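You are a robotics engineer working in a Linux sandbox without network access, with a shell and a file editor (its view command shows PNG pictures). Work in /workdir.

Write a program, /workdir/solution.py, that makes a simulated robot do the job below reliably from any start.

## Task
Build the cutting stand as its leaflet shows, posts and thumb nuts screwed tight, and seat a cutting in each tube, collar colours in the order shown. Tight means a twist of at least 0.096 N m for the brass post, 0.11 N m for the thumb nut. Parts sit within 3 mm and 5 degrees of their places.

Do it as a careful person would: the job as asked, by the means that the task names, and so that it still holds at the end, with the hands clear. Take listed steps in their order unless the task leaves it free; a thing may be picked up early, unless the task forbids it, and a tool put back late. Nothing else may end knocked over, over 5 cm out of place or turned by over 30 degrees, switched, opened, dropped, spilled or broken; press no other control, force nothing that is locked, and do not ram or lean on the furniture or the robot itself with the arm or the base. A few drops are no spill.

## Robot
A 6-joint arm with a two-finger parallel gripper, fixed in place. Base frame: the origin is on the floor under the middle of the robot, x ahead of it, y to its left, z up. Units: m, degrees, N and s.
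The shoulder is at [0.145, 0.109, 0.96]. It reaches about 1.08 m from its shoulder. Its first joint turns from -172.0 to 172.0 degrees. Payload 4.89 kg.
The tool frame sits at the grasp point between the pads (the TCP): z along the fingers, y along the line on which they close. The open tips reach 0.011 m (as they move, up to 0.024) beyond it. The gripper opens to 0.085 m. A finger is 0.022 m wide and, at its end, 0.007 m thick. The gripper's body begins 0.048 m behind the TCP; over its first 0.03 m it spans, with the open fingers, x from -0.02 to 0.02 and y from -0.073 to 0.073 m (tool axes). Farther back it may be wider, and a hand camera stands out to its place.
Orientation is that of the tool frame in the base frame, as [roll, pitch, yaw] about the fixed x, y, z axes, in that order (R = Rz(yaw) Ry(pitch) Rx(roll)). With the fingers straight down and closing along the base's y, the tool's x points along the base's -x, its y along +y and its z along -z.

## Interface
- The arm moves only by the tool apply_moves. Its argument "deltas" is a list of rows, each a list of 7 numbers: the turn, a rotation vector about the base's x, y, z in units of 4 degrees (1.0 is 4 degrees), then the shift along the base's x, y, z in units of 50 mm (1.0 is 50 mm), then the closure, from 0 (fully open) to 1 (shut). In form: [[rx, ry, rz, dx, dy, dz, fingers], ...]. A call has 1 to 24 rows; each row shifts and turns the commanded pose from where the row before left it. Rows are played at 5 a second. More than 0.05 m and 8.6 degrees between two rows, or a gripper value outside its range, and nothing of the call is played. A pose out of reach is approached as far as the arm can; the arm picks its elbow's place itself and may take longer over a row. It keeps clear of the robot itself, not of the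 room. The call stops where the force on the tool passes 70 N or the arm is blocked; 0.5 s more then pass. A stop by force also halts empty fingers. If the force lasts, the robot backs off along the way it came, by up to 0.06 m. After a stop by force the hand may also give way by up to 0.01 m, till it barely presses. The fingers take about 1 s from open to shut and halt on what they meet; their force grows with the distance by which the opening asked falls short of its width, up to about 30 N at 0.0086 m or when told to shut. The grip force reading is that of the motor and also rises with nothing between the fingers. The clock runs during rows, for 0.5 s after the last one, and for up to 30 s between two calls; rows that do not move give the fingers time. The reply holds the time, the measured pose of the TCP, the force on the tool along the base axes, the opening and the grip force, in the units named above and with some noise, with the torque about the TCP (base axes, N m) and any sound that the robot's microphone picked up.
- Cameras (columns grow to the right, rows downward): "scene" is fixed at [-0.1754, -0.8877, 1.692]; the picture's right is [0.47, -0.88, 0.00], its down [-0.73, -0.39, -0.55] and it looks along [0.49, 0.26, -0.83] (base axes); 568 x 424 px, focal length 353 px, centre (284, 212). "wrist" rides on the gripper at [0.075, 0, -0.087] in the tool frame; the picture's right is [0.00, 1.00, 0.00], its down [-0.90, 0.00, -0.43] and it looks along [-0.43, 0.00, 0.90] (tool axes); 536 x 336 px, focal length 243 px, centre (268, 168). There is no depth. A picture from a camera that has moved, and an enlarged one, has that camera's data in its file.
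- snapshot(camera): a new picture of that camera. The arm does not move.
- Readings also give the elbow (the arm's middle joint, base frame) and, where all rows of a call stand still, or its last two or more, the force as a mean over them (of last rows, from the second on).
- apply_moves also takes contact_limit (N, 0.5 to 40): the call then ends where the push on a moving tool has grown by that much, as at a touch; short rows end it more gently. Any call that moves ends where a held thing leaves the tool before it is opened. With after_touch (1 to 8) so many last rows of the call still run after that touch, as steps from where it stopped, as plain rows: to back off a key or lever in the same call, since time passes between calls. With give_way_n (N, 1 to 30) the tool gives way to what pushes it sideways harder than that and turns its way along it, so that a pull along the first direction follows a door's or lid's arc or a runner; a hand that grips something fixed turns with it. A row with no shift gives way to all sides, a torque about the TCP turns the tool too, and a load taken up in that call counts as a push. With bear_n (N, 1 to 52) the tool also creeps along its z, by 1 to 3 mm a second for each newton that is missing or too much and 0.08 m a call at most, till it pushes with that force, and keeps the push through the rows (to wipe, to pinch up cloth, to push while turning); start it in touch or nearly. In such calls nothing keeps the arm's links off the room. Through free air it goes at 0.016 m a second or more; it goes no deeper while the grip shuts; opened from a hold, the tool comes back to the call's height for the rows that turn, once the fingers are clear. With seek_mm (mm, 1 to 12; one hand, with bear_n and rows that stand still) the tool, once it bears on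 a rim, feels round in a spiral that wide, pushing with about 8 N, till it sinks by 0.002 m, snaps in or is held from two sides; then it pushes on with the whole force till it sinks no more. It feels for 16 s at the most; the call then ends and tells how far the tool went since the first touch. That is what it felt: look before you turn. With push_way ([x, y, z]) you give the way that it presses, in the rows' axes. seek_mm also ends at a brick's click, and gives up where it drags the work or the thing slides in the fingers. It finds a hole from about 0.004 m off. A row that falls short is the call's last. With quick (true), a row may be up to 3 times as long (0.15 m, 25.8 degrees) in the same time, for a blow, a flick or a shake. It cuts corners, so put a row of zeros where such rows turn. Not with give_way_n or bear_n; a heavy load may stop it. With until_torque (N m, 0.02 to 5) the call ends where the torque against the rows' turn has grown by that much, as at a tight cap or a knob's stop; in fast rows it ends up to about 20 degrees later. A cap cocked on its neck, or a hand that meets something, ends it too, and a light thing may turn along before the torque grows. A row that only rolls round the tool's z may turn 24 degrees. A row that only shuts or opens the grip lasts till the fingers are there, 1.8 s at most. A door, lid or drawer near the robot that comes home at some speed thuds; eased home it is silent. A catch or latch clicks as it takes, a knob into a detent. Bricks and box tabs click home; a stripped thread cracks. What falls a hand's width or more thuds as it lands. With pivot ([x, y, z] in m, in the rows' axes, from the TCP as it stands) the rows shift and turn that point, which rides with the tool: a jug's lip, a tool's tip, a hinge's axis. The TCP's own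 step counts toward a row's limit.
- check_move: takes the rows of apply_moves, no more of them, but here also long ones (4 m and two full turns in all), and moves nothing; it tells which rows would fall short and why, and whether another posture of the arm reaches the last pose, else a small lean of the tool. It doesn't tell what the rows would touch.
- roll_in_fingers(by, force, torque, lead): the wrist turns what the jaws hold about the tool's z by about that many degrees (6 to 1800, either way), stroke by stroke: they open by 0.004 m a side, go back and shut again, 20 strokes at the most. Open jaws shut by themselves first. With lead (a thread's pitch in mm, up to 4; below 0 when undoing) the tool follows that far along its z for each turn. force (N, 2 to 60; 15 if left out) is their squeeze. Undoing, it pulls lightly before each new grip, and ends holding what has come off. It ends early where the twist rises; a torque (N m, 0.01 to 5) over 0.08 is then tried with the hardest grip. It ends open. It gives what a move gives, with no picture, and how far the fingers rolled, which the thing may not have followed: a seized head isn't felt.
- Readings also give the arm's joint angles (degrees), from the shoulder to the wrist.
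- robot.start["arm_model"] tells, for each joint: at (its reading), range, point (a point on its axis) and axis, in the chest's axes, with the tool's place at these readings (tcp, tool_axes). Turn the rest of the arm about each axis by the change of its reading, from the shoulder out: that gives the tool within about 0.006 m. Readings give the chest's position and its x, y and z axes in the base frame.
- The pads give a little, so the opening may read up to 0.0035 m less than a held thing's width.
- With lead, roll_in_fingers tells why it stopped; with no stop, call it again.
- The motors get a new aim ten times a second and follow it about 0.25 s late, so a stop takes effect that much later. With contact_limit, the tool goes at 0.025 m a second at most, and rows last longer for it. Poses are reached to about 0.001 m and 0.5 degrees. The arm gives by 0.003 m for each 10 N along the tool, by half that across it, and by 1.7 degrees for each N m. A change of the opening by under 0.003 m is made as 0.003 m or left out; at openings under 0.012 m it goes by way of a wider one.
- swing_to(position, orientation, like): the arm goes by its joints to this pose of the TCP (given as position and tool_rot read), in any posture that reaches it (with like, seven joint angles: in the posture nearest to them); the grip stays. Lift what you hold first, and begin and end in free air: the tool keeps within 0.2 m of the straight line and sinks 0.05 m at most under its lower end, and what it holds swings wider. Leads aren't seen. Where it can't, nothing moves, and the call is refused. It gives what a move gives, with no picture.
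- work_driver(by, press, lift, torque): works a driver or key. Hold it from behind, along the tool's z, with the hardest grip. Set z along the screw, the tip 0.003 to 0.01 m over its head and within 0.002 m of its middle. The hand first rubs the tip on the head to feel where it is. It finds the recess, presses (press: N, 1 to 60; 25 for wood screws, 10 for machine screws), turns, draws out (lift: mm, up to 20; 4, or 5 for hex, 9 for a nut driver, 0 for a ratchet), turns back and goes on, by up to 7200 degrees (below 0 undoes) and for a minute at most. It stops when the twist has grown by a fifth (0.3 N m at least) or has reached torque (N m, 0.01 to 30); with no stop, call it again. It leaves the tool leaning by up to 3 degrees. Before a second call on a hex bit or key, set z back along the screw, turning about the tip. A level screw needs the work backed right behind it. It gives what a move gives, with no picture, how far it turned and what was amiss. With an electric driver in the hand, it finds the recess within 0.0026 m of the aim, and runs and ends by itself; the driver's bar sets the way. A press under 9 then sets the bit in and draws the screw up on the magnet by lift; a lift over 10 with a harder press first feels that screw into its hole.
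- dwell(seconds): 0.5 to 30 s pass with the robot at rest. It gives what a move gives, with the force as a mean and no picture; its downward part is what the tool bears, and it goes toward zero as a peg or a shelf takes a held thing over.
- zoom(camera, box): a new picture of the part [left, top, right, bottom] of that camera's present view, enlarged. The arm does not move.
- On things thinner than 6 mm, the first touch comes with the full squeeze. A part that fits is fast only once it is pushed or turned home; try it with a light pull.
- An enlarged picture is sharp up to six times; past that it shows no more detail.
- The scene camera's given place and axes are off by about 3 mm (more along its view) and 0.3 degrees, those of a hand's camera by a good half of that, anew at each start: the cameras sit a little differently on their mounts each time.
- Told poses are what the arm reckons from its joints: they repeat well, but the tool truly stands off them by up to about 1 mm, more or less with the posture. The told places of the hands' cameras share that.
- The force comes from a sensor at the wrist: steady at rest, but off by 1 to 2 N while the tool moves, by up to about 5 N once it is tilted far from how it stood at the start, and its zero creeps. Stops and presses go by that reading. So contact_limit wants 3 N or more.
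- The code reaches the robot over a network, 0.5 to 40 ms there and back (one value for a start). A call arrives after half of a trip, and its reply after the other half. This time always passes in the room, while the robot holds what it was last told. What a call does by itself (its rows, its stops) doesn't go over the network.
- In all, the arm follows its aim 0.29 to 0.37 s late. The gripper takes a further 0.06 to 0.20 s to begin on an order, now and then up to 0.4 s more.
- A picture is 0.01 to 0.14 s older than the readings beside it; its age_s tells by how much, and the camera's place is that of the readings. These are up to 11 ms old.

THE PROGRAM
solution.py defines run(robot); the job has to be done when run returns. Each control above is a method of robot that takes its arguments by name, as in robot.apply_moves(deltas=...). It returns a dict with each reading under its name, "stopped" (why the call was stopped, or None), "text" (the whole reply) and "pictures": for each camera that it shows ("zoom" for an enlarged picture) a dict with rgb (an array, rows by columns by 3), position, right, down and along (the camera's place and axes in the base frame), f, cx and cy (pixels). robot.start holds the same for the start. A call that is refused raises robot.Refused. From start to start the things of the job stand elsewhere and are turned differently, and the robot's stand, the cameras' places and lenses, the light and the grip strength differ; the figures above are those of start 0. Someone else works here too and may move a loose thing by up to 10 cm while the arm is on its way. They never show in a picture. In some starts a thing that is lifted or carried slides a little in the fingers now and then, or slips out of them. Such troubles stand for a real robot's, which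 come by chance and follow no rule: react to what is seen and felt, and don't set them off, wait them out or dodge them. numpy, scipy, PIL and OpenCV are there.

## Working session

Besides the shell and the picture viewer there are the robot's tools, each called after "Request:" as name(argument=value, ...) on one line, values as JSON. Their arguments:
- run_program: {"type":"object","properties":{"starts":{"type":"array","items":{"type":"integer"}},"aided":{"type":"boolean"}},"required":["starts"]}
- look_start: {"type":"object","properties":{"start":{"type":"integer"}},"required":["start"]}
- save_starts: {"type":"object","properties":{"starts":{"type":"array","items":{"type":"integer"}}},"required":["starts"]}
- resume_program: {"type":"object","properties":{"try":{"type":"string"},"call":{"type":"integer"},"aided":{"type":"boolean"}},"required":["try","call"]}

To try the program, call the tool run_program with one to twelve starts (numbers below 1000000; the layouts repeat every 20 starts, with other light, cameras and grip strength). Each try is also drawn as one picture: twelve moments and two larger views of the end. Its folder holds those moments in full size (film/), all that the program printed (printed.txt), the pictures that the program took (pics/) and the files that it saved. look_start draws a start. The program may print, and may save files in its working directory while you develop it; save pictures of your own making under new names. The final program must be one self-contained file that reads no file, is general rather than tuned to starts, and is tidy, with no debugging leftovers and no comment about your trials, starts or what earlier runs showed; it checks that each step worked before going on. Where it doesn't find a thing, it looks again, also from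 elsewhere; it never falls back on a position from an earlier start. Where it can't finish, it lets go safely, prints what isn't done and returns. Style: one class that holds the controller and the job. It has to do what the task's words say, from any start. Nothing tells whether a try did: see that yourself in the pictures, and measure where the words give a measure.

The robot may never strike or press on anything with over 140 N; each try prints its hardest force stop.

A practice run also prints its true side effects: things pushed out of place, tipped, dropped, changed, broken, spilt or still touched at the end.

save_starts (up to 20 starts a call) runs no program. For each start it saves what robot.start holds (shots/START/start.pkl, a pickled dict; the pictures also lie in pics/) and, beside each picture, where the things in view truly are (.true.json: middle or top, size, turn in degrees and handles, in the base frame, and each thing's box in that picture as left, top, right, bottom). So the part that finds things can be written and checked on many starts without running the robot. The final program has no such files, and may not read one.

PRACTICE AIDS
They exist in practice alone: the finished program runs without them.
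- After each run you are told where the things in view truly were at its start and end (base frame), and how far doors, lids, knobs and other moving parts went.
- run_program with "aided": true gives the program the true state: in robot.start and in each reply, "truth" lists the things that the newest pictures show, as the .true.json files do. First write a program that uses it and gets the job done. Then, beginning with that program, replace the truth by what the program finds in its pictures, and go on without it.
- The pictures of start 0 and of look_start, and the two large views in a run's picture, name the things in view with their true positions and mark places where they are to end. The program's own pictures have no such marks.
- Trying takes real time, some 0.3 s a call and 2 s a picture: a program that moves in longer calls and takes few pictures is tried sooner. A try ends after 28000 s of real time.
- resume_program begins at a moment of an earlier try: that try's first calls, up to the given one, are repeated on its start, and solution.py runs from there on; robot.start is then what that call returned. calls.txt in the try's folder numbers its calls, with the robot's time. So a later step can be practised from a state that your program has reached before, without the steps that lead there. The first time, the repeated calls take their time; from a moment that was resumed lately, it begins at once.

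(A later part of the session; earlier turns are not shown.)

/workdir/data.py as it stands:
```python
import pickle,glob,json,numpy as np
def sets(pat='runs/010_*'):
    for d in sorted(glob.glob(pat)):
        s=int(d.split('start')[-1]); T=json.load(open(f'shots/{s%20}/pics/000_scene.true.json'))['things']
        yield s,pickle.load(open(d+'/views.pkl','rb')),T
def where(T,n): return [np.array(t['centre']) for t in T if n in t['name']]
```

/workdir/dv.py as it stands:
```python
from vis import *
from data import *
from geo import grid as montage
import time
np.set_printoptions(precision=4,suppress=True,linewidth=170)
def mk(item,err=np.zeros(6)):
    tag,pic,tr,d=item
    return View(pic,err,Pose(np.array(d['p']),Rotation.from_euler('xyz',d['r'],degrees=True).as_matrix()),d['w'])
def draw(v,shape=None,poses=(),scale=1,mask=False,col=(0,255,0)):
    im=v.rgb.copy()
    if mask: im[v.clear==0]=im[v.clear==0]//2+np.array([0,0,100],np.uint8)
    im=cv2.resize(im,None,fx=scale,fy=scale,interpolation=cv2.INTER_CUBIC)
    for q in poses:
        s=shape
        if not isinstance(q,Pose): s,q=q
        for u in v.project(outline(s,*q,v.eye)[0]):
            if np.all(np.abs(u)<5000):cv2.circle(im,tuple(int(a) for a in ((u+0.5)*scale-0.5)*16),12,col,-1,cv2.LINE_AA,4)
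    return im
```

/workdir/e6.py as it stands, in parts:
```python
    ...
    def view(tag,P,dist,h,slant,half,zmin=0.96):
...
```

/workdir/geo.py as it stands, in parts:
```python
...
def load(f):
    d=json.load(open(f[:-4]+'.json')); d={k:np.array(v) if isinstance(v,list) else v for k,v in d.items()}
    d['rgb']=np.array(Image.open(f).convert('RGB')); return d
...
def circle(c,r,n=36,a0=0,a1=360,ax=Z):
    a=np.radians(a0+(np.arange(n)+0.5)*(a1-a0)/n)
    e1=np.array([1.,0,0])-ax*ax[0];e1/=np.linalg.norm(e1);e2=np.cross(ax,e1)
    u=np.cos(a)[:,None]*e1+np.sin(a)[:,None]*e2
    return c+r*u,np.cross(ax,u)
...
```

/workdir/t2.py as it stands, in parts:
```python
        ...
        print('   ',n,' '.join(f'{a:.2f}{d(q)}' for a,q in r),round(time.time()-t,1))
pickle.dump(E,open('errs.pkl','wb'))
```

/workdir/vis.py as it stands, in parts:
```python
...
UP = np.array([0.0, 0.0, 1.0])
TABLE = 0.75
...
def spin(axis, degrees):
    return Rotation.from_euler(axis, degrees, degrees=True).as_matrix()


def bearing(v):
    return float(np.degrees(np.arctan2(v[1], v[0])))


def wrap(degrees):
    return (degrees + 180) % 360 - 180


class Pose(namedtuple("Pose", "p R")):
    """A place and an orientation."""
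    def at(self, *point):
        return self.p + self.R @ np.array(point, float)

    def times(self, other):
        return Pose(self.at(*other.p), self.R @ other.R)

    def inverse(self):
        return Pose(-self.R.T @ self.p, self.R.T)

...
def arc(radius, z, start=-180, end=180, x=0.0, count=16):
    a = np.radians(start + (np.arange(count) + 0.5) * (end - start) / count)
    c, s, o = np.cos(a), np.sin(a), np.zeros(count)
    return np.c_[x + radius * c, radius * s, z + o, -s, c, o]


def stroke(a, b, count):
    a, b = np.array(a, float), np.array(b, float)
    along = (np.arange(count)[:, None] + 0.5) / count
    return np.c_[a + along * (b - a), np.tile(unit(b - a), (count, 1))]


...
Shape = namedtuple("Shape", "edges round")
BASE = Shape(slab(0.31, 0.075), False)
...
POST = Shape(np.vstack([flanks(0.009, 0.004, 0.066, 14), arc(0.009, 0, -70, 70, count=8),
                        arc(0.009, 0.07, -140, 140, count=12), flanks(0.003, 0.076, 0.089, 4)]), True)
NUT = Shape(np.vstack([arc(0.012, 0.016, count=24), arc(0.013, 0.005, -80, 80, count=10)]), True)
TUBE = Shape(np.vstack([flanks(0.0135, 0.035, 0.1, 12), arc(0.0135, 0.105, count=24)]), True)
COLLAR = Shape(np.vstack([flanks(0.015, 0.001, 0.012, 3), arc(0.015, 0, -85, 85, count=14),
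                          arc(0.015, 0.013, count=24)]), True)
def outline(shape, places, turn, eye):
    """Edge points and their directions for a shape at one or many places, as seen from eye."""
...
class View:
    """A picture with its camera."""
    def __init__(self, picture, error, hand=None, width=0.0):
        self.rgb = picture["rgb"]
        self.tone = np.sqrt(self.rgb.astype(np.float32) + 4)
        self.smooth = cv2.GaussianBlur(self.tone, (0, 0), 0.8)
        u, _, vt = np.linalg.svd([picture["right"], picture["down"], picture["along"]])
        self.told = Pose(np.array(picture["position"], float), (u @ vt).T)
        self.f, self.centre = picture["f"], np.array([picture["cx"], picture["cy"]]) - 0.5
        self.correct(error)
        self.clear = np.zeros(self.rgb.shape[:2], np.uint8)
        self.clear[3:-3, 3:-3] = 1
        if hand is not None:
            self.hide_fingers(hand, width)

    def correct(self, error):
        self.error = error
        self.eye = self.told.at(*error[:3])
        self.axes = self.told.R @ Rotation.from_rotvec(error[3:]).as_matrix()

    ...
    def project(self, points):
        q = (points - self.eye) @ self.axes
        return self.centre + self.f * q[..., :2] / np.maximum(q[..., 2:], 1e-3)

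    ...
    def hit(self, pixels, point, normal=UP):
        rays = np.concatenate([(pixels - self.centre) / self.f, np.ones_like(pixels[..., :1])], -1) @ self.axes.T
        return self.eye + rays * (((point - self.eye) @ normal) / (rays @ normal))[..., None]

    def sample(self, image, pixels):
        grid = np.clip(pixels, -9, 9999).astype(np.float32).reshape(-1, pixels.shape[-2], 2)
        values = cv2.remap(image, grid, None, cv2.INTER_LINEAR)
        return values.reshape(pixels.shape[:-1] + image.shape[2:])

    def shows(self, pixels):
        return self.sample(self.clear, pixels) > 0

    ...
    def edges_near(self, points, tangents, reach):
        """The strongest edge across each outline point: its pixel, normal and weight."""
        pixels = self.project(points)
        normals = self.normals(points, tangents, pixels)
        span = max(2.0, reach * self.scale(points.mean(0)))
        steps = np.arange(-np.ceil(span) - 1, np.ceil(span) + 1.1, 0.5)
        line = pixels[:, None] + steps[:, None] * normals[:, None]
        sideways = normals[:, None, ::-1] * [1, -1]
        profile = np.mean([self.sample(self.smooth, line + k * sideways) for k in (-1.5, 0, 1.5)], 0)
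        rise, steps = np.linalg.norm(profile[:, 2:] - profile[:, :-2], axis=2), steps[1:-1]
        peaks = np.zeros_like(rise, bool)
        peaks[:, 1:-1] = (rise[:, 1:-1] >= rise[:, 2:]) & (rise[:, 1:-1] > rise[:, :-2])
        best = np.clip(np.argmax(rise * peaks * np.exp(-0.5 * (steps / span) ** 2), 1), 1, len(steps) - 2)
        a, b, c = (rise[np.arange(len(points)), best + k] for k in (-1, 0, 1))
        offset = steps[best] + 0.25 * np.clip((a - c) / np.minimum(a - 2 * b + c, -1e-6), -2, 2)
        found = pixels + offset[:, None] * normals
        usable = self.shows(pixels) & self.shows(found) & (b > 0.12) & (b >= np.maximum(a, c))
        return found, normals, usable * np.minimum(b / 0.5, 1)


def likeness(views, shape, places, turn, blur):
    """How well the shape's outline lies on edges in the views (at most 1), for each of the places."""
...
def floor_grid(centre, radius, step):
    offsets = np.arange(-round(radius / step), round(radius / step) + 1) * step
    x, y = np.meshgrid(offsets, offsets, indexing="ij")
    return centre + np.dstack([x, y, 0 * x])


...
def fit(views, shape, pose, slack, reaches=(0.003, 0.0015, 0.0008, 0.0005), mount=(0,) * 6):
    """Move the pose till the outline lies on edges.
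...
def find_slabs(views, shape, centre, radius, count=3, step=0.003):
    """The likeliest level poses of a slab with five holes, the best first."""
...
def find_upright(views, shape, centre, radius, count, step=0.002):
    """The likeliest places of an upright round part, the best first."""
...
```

```bash
cd /workdir && cat > t3.py <<'EOF'
from dv import *
E=pickle.load(open('errs.pkl','rb'))
for s,V,T in sets():
    bs=[mk(i,E[s]) for i in V if i[0] in('base','over','plate')]
    b=where(T,'base')[0]*[1,1,0]+UP*.772
    q=find_slabs(bs[:3],BASE,b,0.2)[0][1]
    q=fit(bs,BASE,q,(.005,.005,.005,0,0,.02),(.002,.001,.0006),(.002,)*3+(.004,)*3);e0=bs[0].error
    F=[v.edges_near(*outline(BASE,*q,v.eye),0.0006) for v in bs]
    for name,free in (('plain',[]),('scale',[0]),('k1',[1]),('f',[2]),('tilt',[3,4]),('dims',[5,6,7]),('all',[0,1,3,4,5,6,7])):
        def res(x):
            ex=np.zeros(8);ex[free]=x[10:]
            pose=q.times(Pose(x[:3]*1e-3,Rotation.from_rotvec([ex[3]*1e-3,ex[4]*1e-3,x[3]*1e-3]).as_matrix()))
            ed=BASE.edges.copy();nrm=np.cross(ed[:,3:],UP)
            ed[:80,:3]+=nrm[:80]*ex[5]*1e-3;ed[80:128,1]+=np.sign(ed[80:128,1])*ex[6]*1e-3;ed[128:,0]+=np.sign(ed[128:,0])*ex[7]*1e-3
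            ed[:,:3]*=1+ex[0]*1e-3
            out=[]
            for v,(p,n,w) in zip(bs,F):
                v.correct(e0+x[4:10]*1e-3)
                u=(v.project(outline(Shape(ed,False),*pose,v.eye)[0])-v.centre)/v.f
                u=u*(1+ex[2]*1e-3+ex[1]*1e-3*(u**2).sum(1,keepdims=True))*v.f+v.centre
                out.append(((u-p)*n).sum(1)*w)
            return np.concatenate(out+[x*0.02])
        o=least_squares(res,np.zeros(10+len(free)),loss='cauchy',f_scale=0.5)
        print(s,name,round(o.cost,1),'dz',round((q.p[2]-.772)*1e3+o.x[2],2),(e0*1e3+o.x[4:10]).round(1),o.x[10:].round(2))
EOF
python3 t3.py
```

```text
21 plain 36.8 dz -0.49 [ 1.2 -0.3 -2.6  2.6 -0.9 -1.1] []
21 scale 36.8 dz -0.49 [ 1.2 -0.3 -2.6  2.6 -0.9 -1.1] [0.02]
21 k1 36.4 dz -0.56 [ 1.1 -0.1 -2.6  3.2 -0.6 -1.2] [1.18]
21 f 36.7 dz -0.48 [ 1.2 -0.4 -2.2  2.4 -1.  -1.1] [-1.11]
21 tilt 36.3 dz -0.43 [ 1.2 -0.3 -2.6  2.5 -0.9 -1.1] [1.94 0.94]
21 dims 21.3 dz -0.84 [ 1.2 -0.4 -2.3  2.7 -1.  -1.2] [-0.16  0.1   0.15]
21 all 20.7 dz -0.83 [ 1.1 -0.3 -2.4  3.  -0.7 -1.2] [-0.28  0.74  1.82  0.83 -0.15  0.11  0.19]
23 plain 46.6 dz -1.21 [1.3 0.2 4.1 1.3 0.6 3.6] []
23 scale 41.8 dz -1.08 [ 1.2 -0.4  3.2 -1.1  0.8  3.4] [3.54]
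23 k1 46.6 dz -1.18 [1.3 0.2 4.1 1.1 0.7 3.5] [-0.36]
23 f 45.5 dz -1.16 [ 1.2 -0.1  5.7  0.3  0.8  3.5] [-5.18]
23 tilt 45.6 dz -1.23 [1.2 0.3 4.2 1.4 0.7 3.6] [ 0.97 -2.29]
23 dims 27.4 dz -1.49 [ 1.2 -0.4  4.  -0.3  0.8  3.3] [-0.14  0.19  0.59]
23 all 24.5 dz -1.42 [ 1.2 -0.5  3.6 -0.9  0.9  3.2] [ 2.5   0.29  1.32 -1.54 -0.15  0.14  0.31]
25 plain 81.4 dz -1.13 [-1.6  1.5  1.1  2.7  0.5  2. ] []
25 scale 76.6 dz -1.75 [-1.5  0.5  0.2  0.1  0.4  1.7] [5.28]
25 k1 81.3 dz -1.07 [-1.6  1.4  1.1  2.4  0.6  2.1] [-0.78]
25 f 81.4 dz -1.16 [-1.6  1.4  1.5  2.5  0.5  2. ] [-1.14]
25 tilt 80.6 dz -0.66 [-1.5  1.2  0.4  1.1  0.5  2. ] [-7.43 -0.55]
25 dims 33.2 dz -0.94 [-1.4  0.6 -0.5 -0.9  0.2  1.5] [-0.31  0.54  0.87]
25 all 32.0 dz -0.69 [-1.4  0.4 -0.9 -1.9  0.1  1.5] [ 1.21 -0.88 -8.89 -0.74 -0.32  0.5   0.75]
27 plain 65.0 dz -1.92 [ 1.2  1.6  0.9  5.6 -0.9 -0.9] []
27 scale 51.2 dz -2.02 [ 0.9  0.9 -0.1  3.5 -0.1 -0.9] [5.8]
27 k1 64.8 dz -1.87 [ 1.2  1.5  1.   5.2 -0.9 -0.9] [-0.87]
27 f 62.7 dz -1.99 [ 1.2  1.1  3.3  4.4 -0.8 -0.9] [-7.05]
27 tilt 63.3 dz -1.79 [ 1.3  1.5  0.8  5.3 -1.1 -0.9] [-2.7   2.77]
27 dims 51.3 dz -1.81 [ 1.1  1.2  0.4  4.3 -0.5 -0.9] [-0.09  0.21  0.81]
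27 all 40.5 dz -1.82 [ 0.9  1.  -0.2  3.4  0.  -1. ] [ 5.33 -0.11 -2.39  2.42 -0.13  0.07  0.21]
30 plain 24.2 dz -1.06 [ 2.1  2.3 -2.4  1.4 -2.4  2.8] []
30 scale 20.8 dz -1.06 [ 2.2  1.9 -3.  -0.2 -2.7  2.7] [2.34]
30 k1 24.2 dz -1.07 [ 2.1  2.4 -2.4  1.4 -2.4  2.8] [0.18]
30 f 24.2 dz -1.06 [ 2.1  2.3 -2.5  1.4 -2.4  2.8] [0.11]
30 tilt 23.6 dz -1.06 [ 2.1  2.3 -2.4  1.3 -2.4  2.8] [-3.49 -0.13]
30 dims 18.4 dz -0.92 [ 2.1  2.2 -2.7  0.8 -2.5  2.8] [-0.08  0.09  0.28]
30 all 15.2 dz -1.06 [ 2.1  2.  -3.   0.1 -2.6  2.8] [ 2.52  0.58 -3.16 -0.04 -0.09  0.03  0.01]
35 plain 52.3 dz -1.4 [-0.3  0.2  2.5  0.2  1.3 -1.4] []
35 scale 52.2 dz -1.38 [-0.3  0.1  2.3 -0.   1.3 -1.4] [0.48]
35 k1 52.3 dz -1.4 [-0.3  0.2  2.5  0.3  1.3 -1.4] [0.03]
35 f 52.2 dz -1.37 [-0.3  0.2  2.9  0.1  1.4 -1.4] [-1.33]
35 tilt 52.2 dz -1.41 [-0.3  0.2  2.5  0.3  1.3 -1.4] [ 0.73 -0.41]
35 dims 38.6 dz -1.52 [-0.2  0.   2.4 -0.3  1.2 -1.5] [-0.15  0.14  0.22]
35 all 38.3 dz -1.51 [-0.3 -0.1  2.5 -0.6  1.3 -1.5] [-0.31 -0.73  1.97  0.12 -0.15  0.15  0.25]
39 plain 33.9 dz -0.22 [-1.1  2.  -1.   0.2  4.   1.9] []
39 scale 25.6 dz -1.12 [-1.1  2.  -1.9  0.3  3.8  1.2] [6.44]
39 k1 28.8 dz -0.07 [-0.9  1.7 -0.5 -1.   3.6  1.3] [-6.13]
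39 f 25.4 dz 0.18 [-0.6  1.8  2.7 -0.8  2.7  0.9] [-11.69]
39 tilt 33.6 dz -0.2 [-1.   2.  -1.  -0.   3.8  1.8] [-1.54  1.24]
39 dims 29.7 dz -0.43 [-1.   2.  -1.3  0.1  3.7  1.6] [-0.06  0.16  0.45]
39 all 20.5 dz -0.71 [-1.   1.8 -1.4 -0.4  3.7  1.1] [ 4.87 -3.69  4.    0.92 -0.1   0.09  0.06]
46 plain 46.0 dz -0.92 [-1.  -0.4 -3.2 -0.3  1.8  1.1] []
46 scale 43.0 dz -0.98 [-1.  -0.7 -3.7 -1.1  1.7  1.2] [2.49]
46 k1 45.9 dz -0.9 [-1.  -0.5 -3.2 -0.4  1.8  1.1] [-0.39]
46 f 46.0 dz -0.91 [-1.  -0.4 -3.3 -0.3  1.8  1.1] [0.37]
46 tilt 45.1 dz -0.82 [-1.  -0.4 -3.3 -0.5  1.7  1.2] [-0.77  1.96]
46 dims 26.9 dz -0.82 [-0.9 -0.7 -3.6 -1.4  1.5  1.1] [-0.15  0.18  0.49]
46 all 25.1 dz -0.76 [-0.8 -0.8 -3.8 -1.8  1.4  1. ] [ 1.18 -0.5  -0.87  2.   -0.15  0.16  0.33]
```

```bash
cd /workdir && sed -e 's/^for s,V,T in sets():/import sys\nG=float(sys.argv[1])\nfor s,V,T in sets():/' -e "s/    b=where(T,'base')/    for v in bs: v.smooth=cv2.GaussianBlur(((v.rgb.astype(np.float32)+4)\/100)**G*5\/G,(0,0),0.8)\n    b=where(T,'base')/" -e "s/for name,free in .*/for name,free in (('plain',[]),('dims',[5,6,7])):/" t3.py > t3b.py && for g in 1 2.2; do echo G $g; python3 t3b.py $g; done
```

```text
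G 1
21 plain 30.4 dz -0.56 [ 1.2 -0.4 -2.6  2.5 -1.  -1.1] []
21 dims 17.9 dz -0.84 [ 1.2 -0.4 -2.3  2.7 -1.  -1.2] [-0.15  0.07  0.1 ]
23 plain 39.5 dz -1.1 [1.3 0.1 3.9 0.8 0.7 3.4] []
23 dims 25.2 dz -1.33 [ 1.2 -0.3  3.8 -0.4  0.9  3.3] [-0.12  0.16  0.51]
25 plain 61.5 dz -0.94 [-1.5  1.2  0.5  1.4  0.3  1.8] []
25 dims 27.2 dz -0.91 [-1.4  0.5 -0.5 -1.   0.1  1.4] [-0.25  0.39  0.65]
27 plain 61.3 dz -1.85 [ 1.2  1.5  0.8  5.4 -0.9 -0.9] []
27 dims 49.4 dz -1.76 [ 1.1  1.2  0.3  4.3 -0.5 -0.9] [-0.08  0.19  0.76]
30 plain 25.7 dz -1.09 [ 2.   2.3 -2.4  1.4 -2.4  2.7] []
30 dims 18.5 dz -0.92 [ 2.1  2.2 -2.7  0.7 -2.5  2.8] [-0.09  0.1   0.32]
35 plain 45.9 dz -1.33 [-0.3  0.2  2.3 -0.   1.2 -1.4] []
35 dims 35.4 dz -1.42 [-0.2  0.   2.3 -0.3  1.1 -1.5] [-0.14  0.1   0.16]
39 plain 33.5 dz -0.22 [-1.1  2.  -0.9  0.2  3.9  1.9] []
39 dims 29.0 dz -0.42 [-1.   2.  -1.3  0.2  3.7  1.6] [-0.07  0.16  0.47]
46 plain 37.5 dz -0.82 [-1.  -0.5 -3.4 -0.6  1.7  1.2] []
46 dims 23.3 dz -0.76 [-0.9 -0.7 -3.7 -1.4  1.4  1.1] [-0.13  0.15  0.4 ]
G 2.2
21 plain 21.7 dz -0.67 [ 1.2 -0.5 -2.5  2.2 -1.1 -1.1] []
21 dims 14.1 dz -0.84 [ 1.2 -0.4 -2.3  2.7 -1.1 -1.2] [-0.12  0.01 -0.01]
23 plain 28.7 dz -0.93 [ 1.2 -0.1  3.7  0.   0.9  3.3] []
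23 dims 22.6 dz -1.09 [ 1.2 -0.3  3.7 -0.5  1.   3.3] [-0.08  0.09  0.34]
25 plain 24.5 dz -0.61 [-1.4  0.7 -0.4 -0.6  0.1  1.3] []
25 dims 16.6 dz -0.63 [-1.3  0.6 -0.6 -1.   0.   1.3] [-0.12  0.11  0.24]
27 plain 55.7 dz -1.72 [ 1.2  1.5  0.7  5.3 -0.8 -0.9] []
27 dims 47.2 dz -1.64 [ 1.1  1.3  0.2  4.3 -0.5 -0.9] [-0.07  0.15  0.67]
30 plain 29.1 dz -1.15 [ 2.   2.3 -2.4  1.3 -2.3  2.7] []
30 dims 19.5 dz -0.95 [ 2.1  2.1 -2.7  0.6 -2.5  2.8] [-0.1   0.11  0.36]
35 plain 35.9 dz -1.16 [-0.2  0.1  2.1 -0.4  1.1 -1.5] []
35 dims 30.6 dz -1.23 [-0.2  0.1  2.2 -0.4  1.  -1.5] [-0.11  0.03  0.06]
39 plain 33.5 dz -0.2 [-1.1  2.  -1.   0.   3.9  2. ] []
39 dims 28.5 dz -0.39 [-1.   2.  -1.4  0.1  3.6  1.6] [-0.07  0.17  0.52]
46 plain 22.9 dz -0.67 [-0.9 -0.6 -3.6 -1.1  1.4  1.2] []
46 dims 16.7 dz -0.66 [-0.8 -0.7 -3.7 -1.4  1.3  1.2] [-0.09  0.08  0.21]
```

```bash
cd /workdir && python3 - <<'EOF'
s=open('vis.py').read()
s=s.replace("""        self.smooth = cv2.GaussianBlur(self.tone, (0, 0), 0.8)
""","""        self.light = cv2.GaussianBlur((self.rgb.astype(np.float32) / 255) ** 2.2 + 0.002, (0, 0), 0.8)
""")
s=s.replace("""        profile = np.mean([self.sample(self.smooth, line + k * sideways) for k in (-1.5, 0, 1.5)], 0)
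""","""        profile = np.mean([self.sample(self.light, line + k * sideways) for k in (-1.5, 0, 1.5)], 0)
        profile = 3.6 * profile / (profile.mean(1, keepdims=True) + 0.002) ** 0.77
""")
s=s.replace('''COLLAR = Shape(''','''LEAFLET = Shape(np.vstack([stroke((-0.205, y, 0), (0.205, y, 0), 20) for y in (0, 0.297)]
                          + [stroke((x, 0.005, 0), (x, 0.292, 0), 20) for x in (-0.21, 0.21)]), False)
COLLAR = Shape(''')
s+='''

def find_leaflet(views, base):
    """The pose of the leaflet that leans near the base: x along its foot, y up the sheet."""
    places = floor_grid(base.p * [1, 1, 0] + (TABLE + 0.003) * UP, 0.36, 0.012).reshape(-1, 3)
    rated = []
    for yaw in bearing(base.p) - 90 + np.arange(-60, 61, 4):
        turn = spin("z", yaw) @ spin("x", 60)
        scores = likeness(views, LEAFLET, places, turn, 0.006)
        rated.append((scores.max(), Pose(places[scores.argmax()], turn)))
    poses = [fit(views, LEAFLET, q, (0.01, 0.003, 0.01, 0.02, 0.05, 0.03), (0.012, 0.006, 0.003, 0.0015))
             for _, q in sorted(rated, key=lambda item: -item[0])[:4]]
    return max(((likeness(views, LEAFLET, q.p[None], q.R, 0.001)[0], q) for q in poses), key=lambda item: item[0])


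def colours(views, points):
    """The linear colours that the views show at these points."""
    pixels = [view.project(points)[None] for view in views]
    return np.vstack([view.sample(view.light, q)[view.shows(q)] for view, q in zip(views, pixels)])
'''
open('vis.py','w').write(s)
EOF
cat > t4.py <<'EOF'
from dv import *
E=pickle.load(open('errs.pkl','rb'));ims=[];ims2=[]
import colorsys
def hs(c,white):
    c=(c/white)**(1/2.2);h,s,v=colorsys.rgb_to_hsv(*c);return f'h{wrap(h*360):.0f} s{s:.2f} v{v:.2f}'
for s,V,T in sets():
    vs=[mk(i,E[s]) for i in V if i[0]=='over']
    b=where(T,'base')[0]*[1,1,0]+UP*.772
    q=find_slabs(vs,BASE,b,0.2)[0][1];t=time.time()
    a,L=find_leaflet(vs,q)
    print(s,round(a,2),L.p,round(L.yaw,1),np.degrees(np.arccos(L.R[2,2])).round(1),round(time.time()-t,1),'base in leaflet',(q.p-L.p)@spin('z',L.yaw))
    ims.append(draw(vs[0],LEAFLET,[L]))
    white=np.median(colours(vs,np.array([q.at(x,y,0) for x in np.arange(-.12,.121,.02) for y in(-.026,.026)])),0)
    page=np.percentile(colours(vs,np.array([L.at(x,y,0) for x in np.arange(-.19,.191,.02) for y in np.arange(.02,.2,.02)])),70,axis=0)
    print('  white',white,'page',page,hs(page,white))
    print('  leaf',[hs(np.median(colours(vs,L.at(.0231+k*.0137,.0844-k*.00194,0)[None]),0),white) for k in range(5)])
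    cs=[mk(i,E[s]) for i in V if i[0]=='ctray'];W=np.array(where(T,'cutting'))
    o=[]
    for w in W:
        c=find_upright(cs,COLLAR,w*[1,1,0]+UP*.848,0.01,1)[0][1]
        o.append(hs(np.median(np.vstack([colours([v],outline(Shape(np.vstack([arc(.015,.0065,-70,70),arc(.012,.013,-90,90)]),True),*c,v.eye)[0]) for v in cs]),0),white))
    print('  coll',o)
    rs=[mk(i,E[s]) for i in V if i[0]=='rtray'];W=np.array(where(T,'nut'))
    print('  nut',[(round(a,2),hs(np.median(colours(rs,c.p+arc(.008,.016)[:,:3]),0),white)) for a,c in find_upright(rs,NUT,W.mean(0)*[1,1,0]+UP*.773,0.25,5)])
    print('  post',[(round(a,2),hs(np.median(colours(rs,c.p+stroke((0,0,.01),(0,0,.06),10)[:,:3]),0),white)) for a,c in find_upright(rs,POST,W.mean(0)*[1,1,0]+UP*.773,0.25,3)])
montage(ims[:6],3,'view/a.png')
EOF
python3 t4.py | sed 's/np.float64//g'
```

```text
21 0.93 [ 0.4891 -0.7575  0.7569] -135.0 59.1 3.1 base in leaflet [ 0.0682 -0.1705  0.0141]
  white [0.4257 0.3698 0.3216] page [0.5463 0.4795 0.4367] h-131 s0.03 v1.15
  leaf ['h43 s0.26 v0.73', 'h-52 s0.01 v0.82', 'h5 s0.20 v0.55', 'h-130 s0.16 v0.55', 'h15 s0.25 v0.66']
  coll ['h46 s0.69 v1.04', 'h-106 s0.04 v0.87', 'h5 s0.63 v0.74', 'h-134 s0.51 v0.59', 'h24 s0.72 v0.90']
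  nut [((0.76), 'h40 s0.71 v0.48'), ((0.72), 'h41 s0.70 v0.60'), ((0.49), 'h30 s0.31 v0.32'), ((0.47), 'h-132 s0.02 v0.61'), ((0.45), 'h-62 s0.00 v0.57')]
  post [((0.81), 'h32 s0.82 v0.58'), ((0.8), 'h32 s0.78 v0.57'), ((0.31), 'h31 s0.42 v0.72')]
23 0.93 [ 0.4187 -0.7546  0.7578] -135.1 59.3 2.8 base in leaflet [-0.046  -0.1674  0.012 ]
  white [0.5338 0.4312 0.3594] page [0.6389 0.5136 0.4311] h-79 s0.00 v1.09
  leaf ['h41 s0.19 v0.76', 'h35 s0.02 v0.83', 'h8 s0.19 v0.60', 'h-121 s0.08 v0.58', 'h16 s0.20 v0.72']
  coll ['h46 s0.67 v0.88', 'h16 s0.09 v0.60', 'h6 s0.62 v0.66', 'h-147 s0.31 v0.37', 'h27 s0.69 v0.69']
  nut [((0.81), 'h41 s0.72 v0.60'), ((0.77), 'h40 s0.72 v0.49'), ((0.53), 'h-24 s0.00 v0.91'), ((0.49), 'h32 s0.33 v0.38'), ((0.44), 'h32 s0.31 v0.43')]
  post [((0.81), 'h34 s0.83 v0.59'), ((0.76), 'h32 s0.80 v0.62'), ((0.34), 'h33 s0.43 v0.78')]
25 0.9 [ 0.3823 -0.7922  0.7543] -135.1 59.2 2.9 base in leaflet [ 0.0058 -0.1713  0.0143]
  white [0.5598 0.422  0.3298] page [0.6069 0.4474 0.3474] h14 s0.01 v1.04
  leaf ['h39 s0.21 v0.71', 'h31 s0.05 v0.75', 'h15 s0.19 v0.60', 'h-103 s0.06 v0.57', 'h18 s0.22 v0.69']
  coll ['h47 s0.68 v0.95', 'h5 s0.07 v0.61', 'h7 s0.61 v0.69', 'h-155 s0.29 v0.38', 'h28 s0.70 v0.77']
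  nut [((0.77), 'h40 s0.73 v0.61'), ((0.74), 'h39 s0.72 v0.49'), ((0.54), 'h30 s0.34 v0.37'), ((0.44), 'h18 s0.02 v0.90'), ((0.42), 'h-125 s0.02 v0.71')]
  post [((0.77), 'h32 s0.84 v0.66'), ((0.76), 'h32 s0.80 v0.62'), ((0.38), 'h-152 s0.02 v1.03')]
27 0.86 [ 0.5051 -0.7906  0.7559] -134.3 59.8 3.1 base in leaflet [-0.0664 -0.1389  0.0116]
  white [0.5966 0.504  0.3777] page [0.7371 0.6006 0.4534] h-12 s0.02 v1.10
  leaf ['h39 s0.18 v0.79', 'h7 s0.03 v0.85', 'h-14 s0.08 v0.75', 'h-103 s0.05 v0.79', 'h10 s0.13 v0.80']
  coll ['h46 s0.68 v0.89', 'h-6 s0.08 v0.69', 'h6 s0.61 v0.66', 'h-139 s0.43 v0.44', 'h26 s0.73 v0.74']
  nut [((0.76), 'h40 s0.72 v0.51'), ((0.76), 'h40 s0.73 v0.61'), ((0.5), 'h31 s0.36 v0.36'), ((0.48), 'h26 s0.02 v0.66'), ((0.44), 'h-96 s0.01 v0.65')]
  post [((0.82), 'h31 s0.85 v0.64'), ((0.79), 'h31 s0.81 v0.62'), ((0.29), 'h-138 s0.12 v0.52')]
30 0.84 [ 0.4043 -0.7478  0.7568] -138.6 59.5 2.8 base in leaflet [-0.0394 -0.1446  0.0137]
  white [0.4642 0.4073 0.2932] page [0.5636 0.484  0.3529] h-36 s0.01 v1.09
  leaf ['h44 s0.41 v0.68', 'h30 s0.05 v0.78', 'h7 s0.36 v0.49', 'h-133 s0.28 v0.47', 'h21 s0.40 v0.65']
  coll ['h47 s0.70 v1.09', 'h14 s0.05 v0.96', 'h5 s0.59 v0.81', 'h-135 s0.50 v0.63', 'h25 s0.72 v0.99']
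  nut [((0.77), 'h40 s0.72 v0.73'), ((0.76), 'h40 s0.73 v0.64'), ((0.46), 'h31 s0.33 v0.46'), ((0.46), 'h30 s0.35 v0.41'), ((0.42), 'h-136 s0.00 v0.80')]
  post [((0.8), 'h35 s0.85 v0.71'), ((0.76), 'h32 s0.80 v0.73'), ((0.34), 'h33 s0.43 v0.89')]
35 0.83 [ 0.4195 -0.8297  0.7516] -135.7 60.2 3.2 base in leaflet [-0.018  -0.1593  0.0185]
  white [0.3774 0.3397 0.255 ] page [0.5093 0.4525 0.3484] h-89 s0.01 v1.15
  leaf ['h40 s0.33 v0.69', 'h24 s0.06 v0.79', 'h10 s0.35 v0.50', 'h-126 s0.16 v0.48', 'h22 s0.37 v0.67']
  coll ['h47 s0.69 v0.97', 'h-75 s0.03 v0.85', 'h4 s0.63 v0.74', 'h-138 s0.54 v0.56', 'h23 s0.72 v0.87']
  nut [((0.78), 'h40 s0.71 v0.53'), ((0.68), 'h40 s0.71 v0.60'), ((0.48), 'h31 s0.32 v0.40'), ((0.46), 'h29 s0.35 v0.44'), ((0.45), 'h-139 s0.01 v1.03')]
  post [((0.8), 'h32 s0.83 v0.66'), ((0.78), 'h32 s0.79 v0.64'), ((0.33), 'h31 s0.45 v0.77')]
39 0.81 [ 0.4783 -0.8966  0.7542] -134.8 60.4 3.4 base in leaflet [-0.0062 -0.1213  0.0157]
  white [0.5095 0.4076 0.3151] page [0.5328 0.4186 0.3261] h-25 s0.01 v1.02
  leaf ['h39 s0.29 v0.67', 'h19 s0.04 v0.70', 'h0 s0.15 v0.60', 'h-116 s0.07 v0.55', 'h17 s0.23 v0.66']
  coll ['h49 s0.71 v0.95', 'h9 s0.07 v0.80', 'h4 s0.64 v0.69', 'h-140 s0.48 v0.47', 'h25 s0.73 v0.79']
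  nut [((0.72), 'h40 s0.72 v0.59'), ((0.65), 'h39 s0.73 v0.50'), ((0.47), 'h29 s0.34 v0.34'), ((0.44), 'h-111 s0.02 v0.70'), ((0.4), 'h-86 s0.01 v0.69')]
  post [((0.82), 'h36 s0.83 v0.60'), ((0.81), 'h34 s0.84 v0.66'), ((0.31), 'h33 s0.45 v0.85')]
46 0.88 [ 0.4201 -0.8315  0.7512] -135.2 60.6 3.2 base in leaflet [ 0.0082 -0.153   0.0188]
  white [0.5064 0.4736 0.4002] page [0.56   0.5209 0.4481] h-102 s0.01 v1.05
  leaf ['h44 s0.41 v0.65', 'h17 s0.04 v0.73', 'h8 s0.36 v0.50', 'h-117 s0.22 v0.44', 'h20 s0.43 v0.62']
  coll ['h44 s0.70 v0.95', 'h17 s0.14 v0.65', 'h8 s0.64 v0.70', 'h-146 s0.29 v0.39', 'h26 s0.72 v0.78']
  nut [((0.78), 'h41 s0.72 v0.56'), ((0.77), 'h40 s0.72 v0.46'), ((0.47), 'h29 s0.32 v0.38'), ((0.47), 'h-140 s0.03 v0.70'), ((0.44), 'h-135 s0.03 v0.72')]
  post [((0.84), 'h36 s0.83 v0.61'), ((0.78), 'h33 s0.80 v0.59'), ((0.33), 'h33 s0.43 v0.74')]
```

View /workdir/view/a.png

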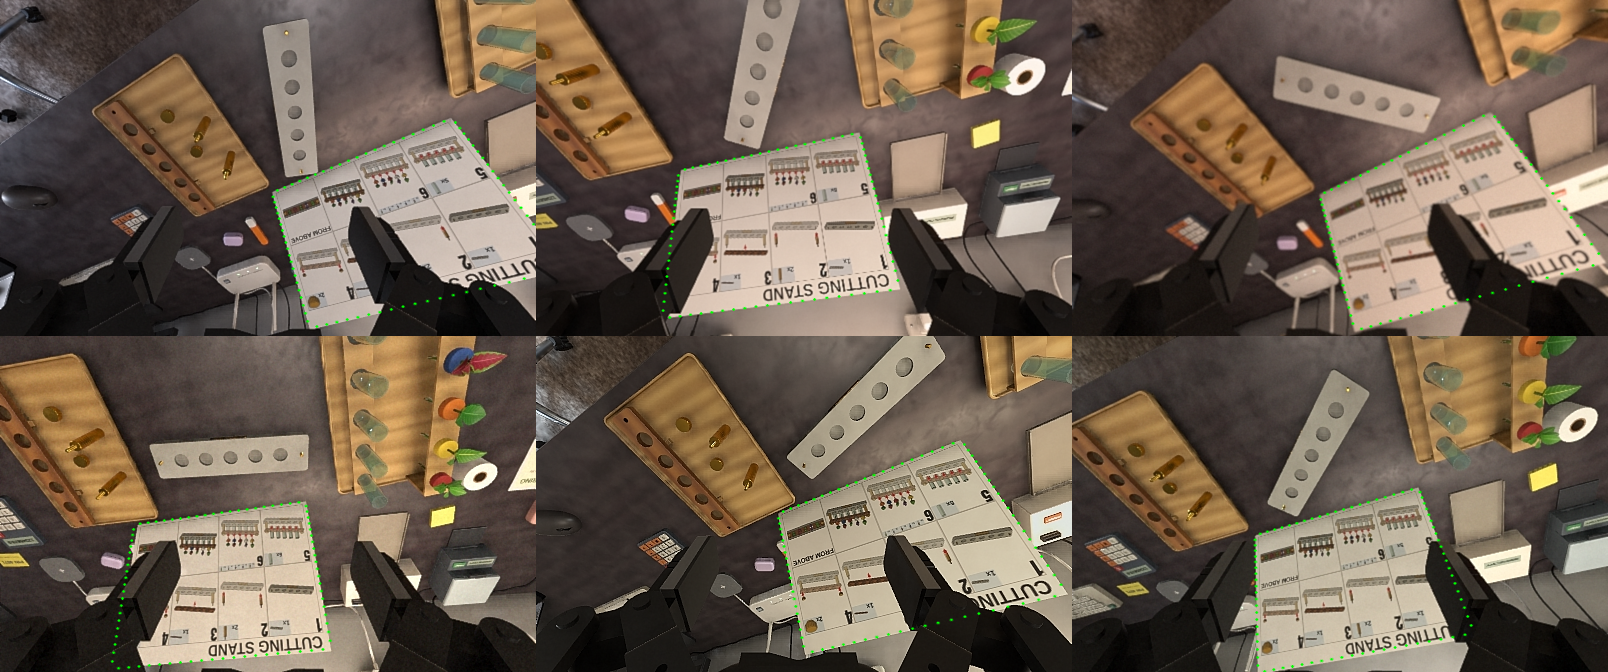

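```bash
cd /workdir && cat > t5.py <<'EOF'
from dv import *
for s in range(20):
    st=pickle.load(open(f'shots/{s}/start.pkl','rb'));T=json.load(open(f'shots/{s}/pics/000_scene.true.json'))['things']
    if s==0: print(st.keys());print(st['arm_model'])
    H=Pose(np.array(st['position']),Rotation.from_euler('xyz',st['tool_rot'],degrees=True).as_matrix())
    w=View(st['pictures']['wrist'],np.zeros(6));m=H.inverse().times(w.told)
    sv=View(st['pictures']['scene'],np.zeros(6));F=sv.hit(sv.centre,UP*TABLE)
    o=np.array([.06,0,0]);P=np.array([t['centre'] for t in T])-o
    az=np.degrees(np.arctan2(P[:,1],P[:,0]));rho=np.hypot(P[:,0],P[:,1])
    print(s,H.p,st['tool_rot'],m.p,m.R[:,2],round(w.f,1),w.rgb.shape,st['chest position'],'F',round(bearing(F-o)),round(np.hypot(*(F-o)[:2]),2),'az',az.min().round(),az.max().round(),'rho',rho.min().round(2),rho.max().round(2))
EOF
python3 t5.py; grep -h -i "joints allow" -r runs/009_start16/*.txt | head -2; head -c 1500 runs/009_start16/calls.txt
```

```text
dict_keys(['stopped', 'text', 'time', 'position', 'tool_rot', 'ft_force', 'torque', 'grip_width', 'finger_force', 'joint angles', 'elbow', 'chest position', 'chest axes', 'pictures', 'arm_model'])
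{'at': [-37.8, -4.46, 0.0, 111.05, 106.61, 90.01, -37.81], 'range': [[-170.0, 170.0], [-95.0, 112.0], [0.0, 0.0], [2.0, 164.0], [-66.0, 273.0], [-170.0, 170.0], [-175.0, 175.0]], 'point': [[0.06, 0.0, 0.0], [0.1446, 0.109, 0.0], [0.1446, 0.109, 0.0], [0.0382, 0.0258, 0.4237], [0.335, -0.2045, 0.3118], [0.4128, -0.1041, 0.3118], [0.4919, -0.1655, 0.2118]], 'axis': [[0.0, 0.0, 1.0], [0.6129, 0.7901, 0.0], [0.0, 0.0, 0.0], [0.6129, 0.7901, 0.0], [-0.6129, -0.7901, 0.0], [-0.7901, 0.6129, -0.0004], [0.0001, -0.0004, -1.0]], 'slides': [False, False, False, False, False, False, False], 'tcp': [0.4919, -0.1655, 0.0698], 'tool_axes': [[-1.0, -0.0002, -0.0001], [-0.0002, 1.0, -0.0004], [0.0001, -0.0004, -1.0]]}
0 [ 0.4919 -0.1657  1.0299] [-180.0, 0.0, -180.0] [ 0.0745  0.001  -0.0858] [-0.4308  0.      0.9024] 243.1 (336, 536, 3) [-0.0, -0.0, 0.96] F -62 0.67 az -89.0 -36.0 rho 0.56 0.94
1 [ 0.3922 -0.4354  1.0435] [-179.9, 0.0, -180.0] [ 0.0751  0.0007 -0.086 ] [-0.4302  0.0019  0.9027] 243.1 (336, 536, 3) [0.0, -0.0, 0.96] F -56 0.62 az -88.0 -31.0 rho 0.5 0.87
2 [ 0.4608 -0.208   1.0702] [-179.9, 0.0, -180.0] [ 0.0743  0.0002 -0.0862] [-0.4307 -0.0016  0.9025] 243.1 (336, 536, 3) [0.0002, -0.0001, 0.9599] F -63 0.63 az -91.0 -38.0 rho 0.49 0.91
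3 [-0.1753 -0.7558  1.0736] [-180.0, 0.0, -180.0] [ 0.0751  0.001  -0.086 ] [-0.4309  0.0008  0.9024] 243.1 (336, 536, 3) [-0.0, 0.0, 0.9598] F -70 0.62 az -94.0 -34.0 rho 0.45 0.87
4 [ 0.5035 -0.1951  1.0516] [-179.9, 0.0, 180.0] [ 0.0748 -0.001  -0.0857] [-0.4312  0.0007  0.9023] 243.1 (336, 536, 3) [-0.0, 0.0001, 0.96] F -53 0.69 az -86.0 -32.0 rho 0.56 0.91
5 [ 0.3783 -0.3455  1.1327] [180.0, 0.0, -180.0] [ 0.0762  0.0001 -0.0858] [-0.4301 -0.0004  0.9028] 243.1 (336, 536, 3) [0.0, 0.0, 0.96] F -63 0.63 az -96.0 -42.0 rho 0.43 0.91
6 [-0.2198 -0.744   1.1047] [180.0, 0.0, 180.0] [ 0.0744 -0.001  -0.0857] [-0.4291 -0.0006  0.9033] 243.1 (336, 536, 3) [-0.0001, 0.0001, 0.9599] F -79 0.79 az -93.0 -41.0 rho 0.51 0.94
7 [ 0.0791 -0.4892  1.0434] [180.0, 0.0, 180.0] [ 0.0754  0.0011 -0.0862] [-0.4302 -0.0005  0.9027] 243.1 (336, 536, 3) [-0.0001, -0.0, 0.9602] F -53 0.66 az -84.0 -29.0 rho 0.56 0.88
8 [ 0.5274 -0.2891  1.0547] [180.0, 0.0, 180.0] [ 0.0761  0.0005 -0.0859] [-0.4302 -0.0022  0.9027] 243.1 (336, 536, 3) [-0.0, 0.0, 0.9599] F -62 0.63 az -91.0 -35.0 rho 0.49 0.91
9 [ 0.4875 -0.2615  1.0644] [180.0, 0.0, -180.0] [ 0.0742 -0.0006 -0.0858] [-0.4285  0.0011  0.9036] 243.1 (336, 536, 3) [0.0001, 0.0, 0.9601] F -48 0.7 az -84.0 -26.0 rho 0.57 0.88
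10 [ 0.4779 -0.1234  1.0745] [-180.0, 0.0, -180.0] [ 0.0752 -0.001  -0.0864] [-0.4293 -0.0004  0.9032] 243.1 (336, 536, 3) [0.0, 0.0002, 0.9599] F -57 0.59 az -92.0 -28.0 rho 0.44 0.83
11 [ 0.4699 -0.355   1.1073] [-180.0, 0.0, -180.0] [ 0.0751 -0.0009 -0.0859] [-0.4306 -0.0021  0.9026] 243.1 (336, 536, 3) [-0.0002, -0.0, 0.9597] F -50 0.62 az -83.0 -21.0 rho 0.53 0.81
12 [ 0.0309 -0.4471  1.1201] [-180.0, -0.1, 180.0] [ 0.076   0.0008 -0.0856] [-0.4307 -0.0005  0.9025] 243.1 (336, 536, 3) [0.0001, -0.0002, 0.9602] F -65 0.66 az -86.0 -25.0 rho 0.5 0.84
13 [ 0.2577 -0.5665  1.0841] [180.0, 0.0, 180.0] [ 0.0745  0.0007 -0.0865] [-0.4313 -0.0008  0.9022] 243.1 (336, 536, 3) [-0.0, -0.0, 0.9599] F -68 0.73 az -87.0 -33.0 rho 0.56 0.91
14 [-0.0489 -0.5585  1.1182] [-179.9, -0.1, -180.0] [ 0.0745  0.     -0.086 ] [-0.4312 -0.0021  0.9023] 243.1 (336, 536, 3) [0.0001, 0.0001, 0.9601] F -55 0.66 az -86.0 -30.0 rho 0.56 0.91
15 [ 0.0046 -0.5286  1.0721] [-180.0, 0.0, 180.0] [ 0.0754 -0.0005 -0.0862] [-0.4298 -0.0007  0.9029] 243.1 (336, 536, 3) [-0.0, 0.0001, 0.96] F -62 0.67 az -93.0 -41.0 rho 0.49 0.94
16 [ 0.097  -0.4454  1.1241] [180.0, 0.0, -180.0] [ 0.0741 -0.0003 -0.086 ] [-0.431  -0.0001  0.9023] 243.1 (336, 536, 3) [0.0, 0.0, 0.96] F -66 0.68 az -85.0 -19.0 rho 0.48 0.77
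17 [ 0.2159 -0.4953  1.0864] [180.0, 0.0, -180.0] [ 0.0744 -0.0009 -0.0857] [-0.4307 -0.0012  0.9025] 243.1 (336, 536, 3) [-0.0001, -0.0, 0.96] F -50 0.57 az -92.0 -22.0 rho 0.42 0.77
18 [ 0.1109 -0.4871  1.111 ] [-180.0, 0.0, -180.0] [ 0.0744  0.0005 -0.0859] [-0.4282  0.0004  0.9037] 243.1 (336, 536, 3) [0.0001, 0.0001, 0.9599] F -63 0.67 az -91.0 -21.0 rho 0.41 0.77
19 [ 0.1755 -0.4538  1.125 ] [-179.9, 0.0, -180.0] [ 0.0743 -0.0003 -0.0861] [-0.4313 -0.0004  0.9022] 243.1 (336, 536, 3) [-0.0001, -0.0001, 0.9602] F -59 0.77 az -89.0 -40.0 rho 0.59 1.02
1 1.3 s apply_moves
2 5.3 s apply_moves
3 6.6 s apply_moves
4 7.5 s apply_moves
5 8.3 s apply_moves
6 9.2 s apply_moves
7 10.1 s apply_moves
8 11.6 s apply_moves
9 11.6 s zoom
10 12.9 s apply_moves
11 15.9 s apply_moves
12 17.2 s apply_moves
13 18.1 s apply_moves
14 18.9 s apply_moves
15 19.8 s apply_moves
16 20.7 s apply_moves
17 20.7 s zoom
18 22.8 s apply_moves
19 22.8 s zoom
20 29.7 s apply_moves
21 29.7 s zoom
22 93.8 s roll_in_fingers
23 93.8 s zoom
24 129.8 s roll_in_fingers
25 129.8 s zoom
26 131.1 s apply_moves
27 132.2 s apply_moves
28 136.0 s apply_moves
29 137.3 s apply_moves
30 138.2 s apply_moves
31 139.1 s apply_moves
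32 140.5 s apply_moves
33 140.6 s zoom
34 141.8 s apply_moves
35 144.4 s apply_moves
36 145.7 s apply_moves
37 146.6 s apply_moves
38 147.4 s apply_moves
39 148.3 s apply_moves
40 149.2 s apply_moves
41 149.2 s zoom
42 150.9 s apply_moves
43 151.0 s zoom
44 155.6 s apply_moves
45 155.6 s zoom
46 219.3 s roll_in_fingers
47 219.3 s zoom
48 264.9 s roll_in_fingers
49 264.9 s zoom
50 266.8 s apply_moves
51 268.3 s apply_moves
52 268.3 s zoom
53 269.8 s apply_moves
54 269.8 s zoom
55 271.3 s apply_moves
56 271.3 s zoom
57 272.8 s apply_moves
58 272.8 s zoom
59 274.3 s apply_moves
60 274.3 s zoom
61 275.6 s apply_moves
62 276.9 s apply_moves
63 280.0 s apply_moves
64 281.4 s apply_moves
65 282.3 s apply_moves
66 283.2 s apply_moves
67 284.0 s apply_moves
68 284.9 s apply_moves
69 287.0 s apply_moves
70 287.0 s zoom
71 288.5 s apply_moves
72 288.5 s zoom
```

```bash
cd /workdir && cat > t6.py <<'EOF'
from dv import *
import geo
E=pickle.load(open('errs.pkl','rb'));ims=[]
def chroma(c,w): c=(c/w)**(1/2.2);return c/c.max(-1,keepdims=True)
for s,V,T in sets():
    vs=[mk(i,E[s]) for i in V if i[0]=='base']
    b=where(T,'base')[0]*[1,1,0]+UP*.771
    q=fit(vs,BASE,Pose(b,spin('z',T[0]['yaw'])),(.005,.005,.005,0,0,.02))
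    white=np.median(colours(vs,np.array([q.at(x,y,0) for x in np.arange(-.12,.121,.02) for y in(-.026,.026)])),0)
    for v in [mk(i,E[s]) for i in V if i[0]=='plate']:
        side=np.sign((v.eye-q.p)@q.R[:,1])
        P=lambda xs:np.array([q.at(x,side*.0378,z) for x in xs for z in(-.008,-.011,-.014)])
        m=colours([v],P(np.arange(-.03,.031,.003)));o=colours([v],P(np.r_[np.arange(-.07,-.045,.003),np.arange(.048,.07,.003)]))
        print(s,'front' if side<0 else 'back ',chroma(np.median(m,0),np.median(o,0)),np.median(m,0)/np.median(o,0),len(o))
        X,Z=np.meshgrid(np.arange(-.08,.08,.0003),np.arange(.004,-.026,-.0003))
        ims.append(v.sample(v.rgb,v.project(q.p+np.dstack([X,0*X+side*.0375,Z])@q.R.T)))
montage(ims,3,'view/a.png')
fix=np.array([0.00114,-0.00014,-0.00102,-0.00009,0.00291,-0.00166])*[1,1,1,-1,-1,-1]
P={int(f.split('/')[-1][:3]):f for f in sorted(glob.glob('runs/006_start16/pics/*.png'))}
vs=[View(geo.load(P[k]),fix) for k in (24,25)]
a,L=find_leaflet(vs[:1],Pose(np.array([.427,-.545,.772]),np.eye(3)));print(a,L.p,L.yaw)
page=np.percentile(colours(vs[1:],np.array([L.at(x,y,0) for x in np.arange(-.09,.09,.005) for y in np.arange(.03,.12,.005)])),70,axis=0)
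for a0,b0 in((-.0776,.0775),(.0231,.0844)):
    print(np.array([chroma(np.median(colours(vs[1:],L.at(a0+k*.0137,b0-k*.00194,0)[None]),0),page) for k in range(5)]).round(2).tolist())
X,Y=np.meshgrid(np.arange(-.11,.11,.000125),np.arange(.11,.03,-.000125))
im=vs[1].sample(vs[1].rgb,vs[1].project(L.p+np.dstack([X,Y,0*X])@L.R.T))
for a0,b0 in((-.0776,.0775),(.0231,.0844)):
    for k in range(5): cv2.circle(im,(int((a0+k*.0137+.11)*8000),int((.11-b0+k*.00194)*8000)),4,(0,255,0),-1)
from PIL import Image
A=np.array(Image.open('view/a.png'));Image.fromarray(np.vstack([A,im[:,:A.shape[1]]])).save('view/a.png')
EOF
python3 t6.py
```

```text
21 back  [0.9963 0.9958 1.    ] [1.0914 1.0902 1.1003] 51
21 front [1.     0.7391 0.5205] [0.2529 0.13   0.0601] 51
23 back  [0.9995 1.     0.9986] [0.8973 0.8982 0.8954] 51
23 front [1.     0.763  0.5083] [0.2951 0.1627 0.0666] 51
25 back  [1.     0.9865 0.9825] [1.0334 1.0029 0.9941] 51
27 back  [1.    0.993 0.979] [0.9403 0.9259 0.8974] 51
27 front [1.     0.749  0.5142] [0.3753 0.1987 0.0869] 51
30 back  [1.     0.9999 0.9964] [1.0402 1.04   1.032 ] 51
30 front [1.     0.7633 0.5192] [0.2678 0.1479 0.0633] 51
35 back  [0.9913 0.9947 1.    ] [1.025  1.0328 1.0449] 51
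35 front [1.     0.7509 0.5537] [0.2473 0.1317 0.0674] 51
39 front [1.     0.7908 0.5966] [0.2254 0.1345 0.0723] 51
46 back  [0.9947 1.     0.986 ] [0.9059 0.9165 0.8885] 51
46 front [1.     0.7513 0.5477] [0.311  0.1658 0.0827] 51
0.8608349257306465 [ 0.516  -0.657   0.7593] -134.70889096818638
[[1.0, 0.8799999952316284, 0.4099999964237213], [0.9900000095367432, 1.0, 0.9900000095367432], [1.0, 0.41999998688697815, 0.41999998688697815], [0.4699999988079071, 0.6200000047683716, 1.0], [1.0, 0.5899999737739563, 0.36000001430511475]]
[[1.0, 0.8799999952316284, 0.4699999988079071], [1.0, 1.0, 0.9900000095367432], [1.0, 0.5, 0.49000000953674316], [0.5199999809265137, 0.6700000166893005, 1.0], [nan, nan, nan]]
numpy/_core/fromnumeric.py:3860: RuntimeWarning: Mean of empty slice.
  return _methods._mean(a, axis=axis, dtype=dtype,
numpy/_core/_methods.py:136: RuntimeWarning: invalid value encountered in divide
  ret = um.true_divide(
```

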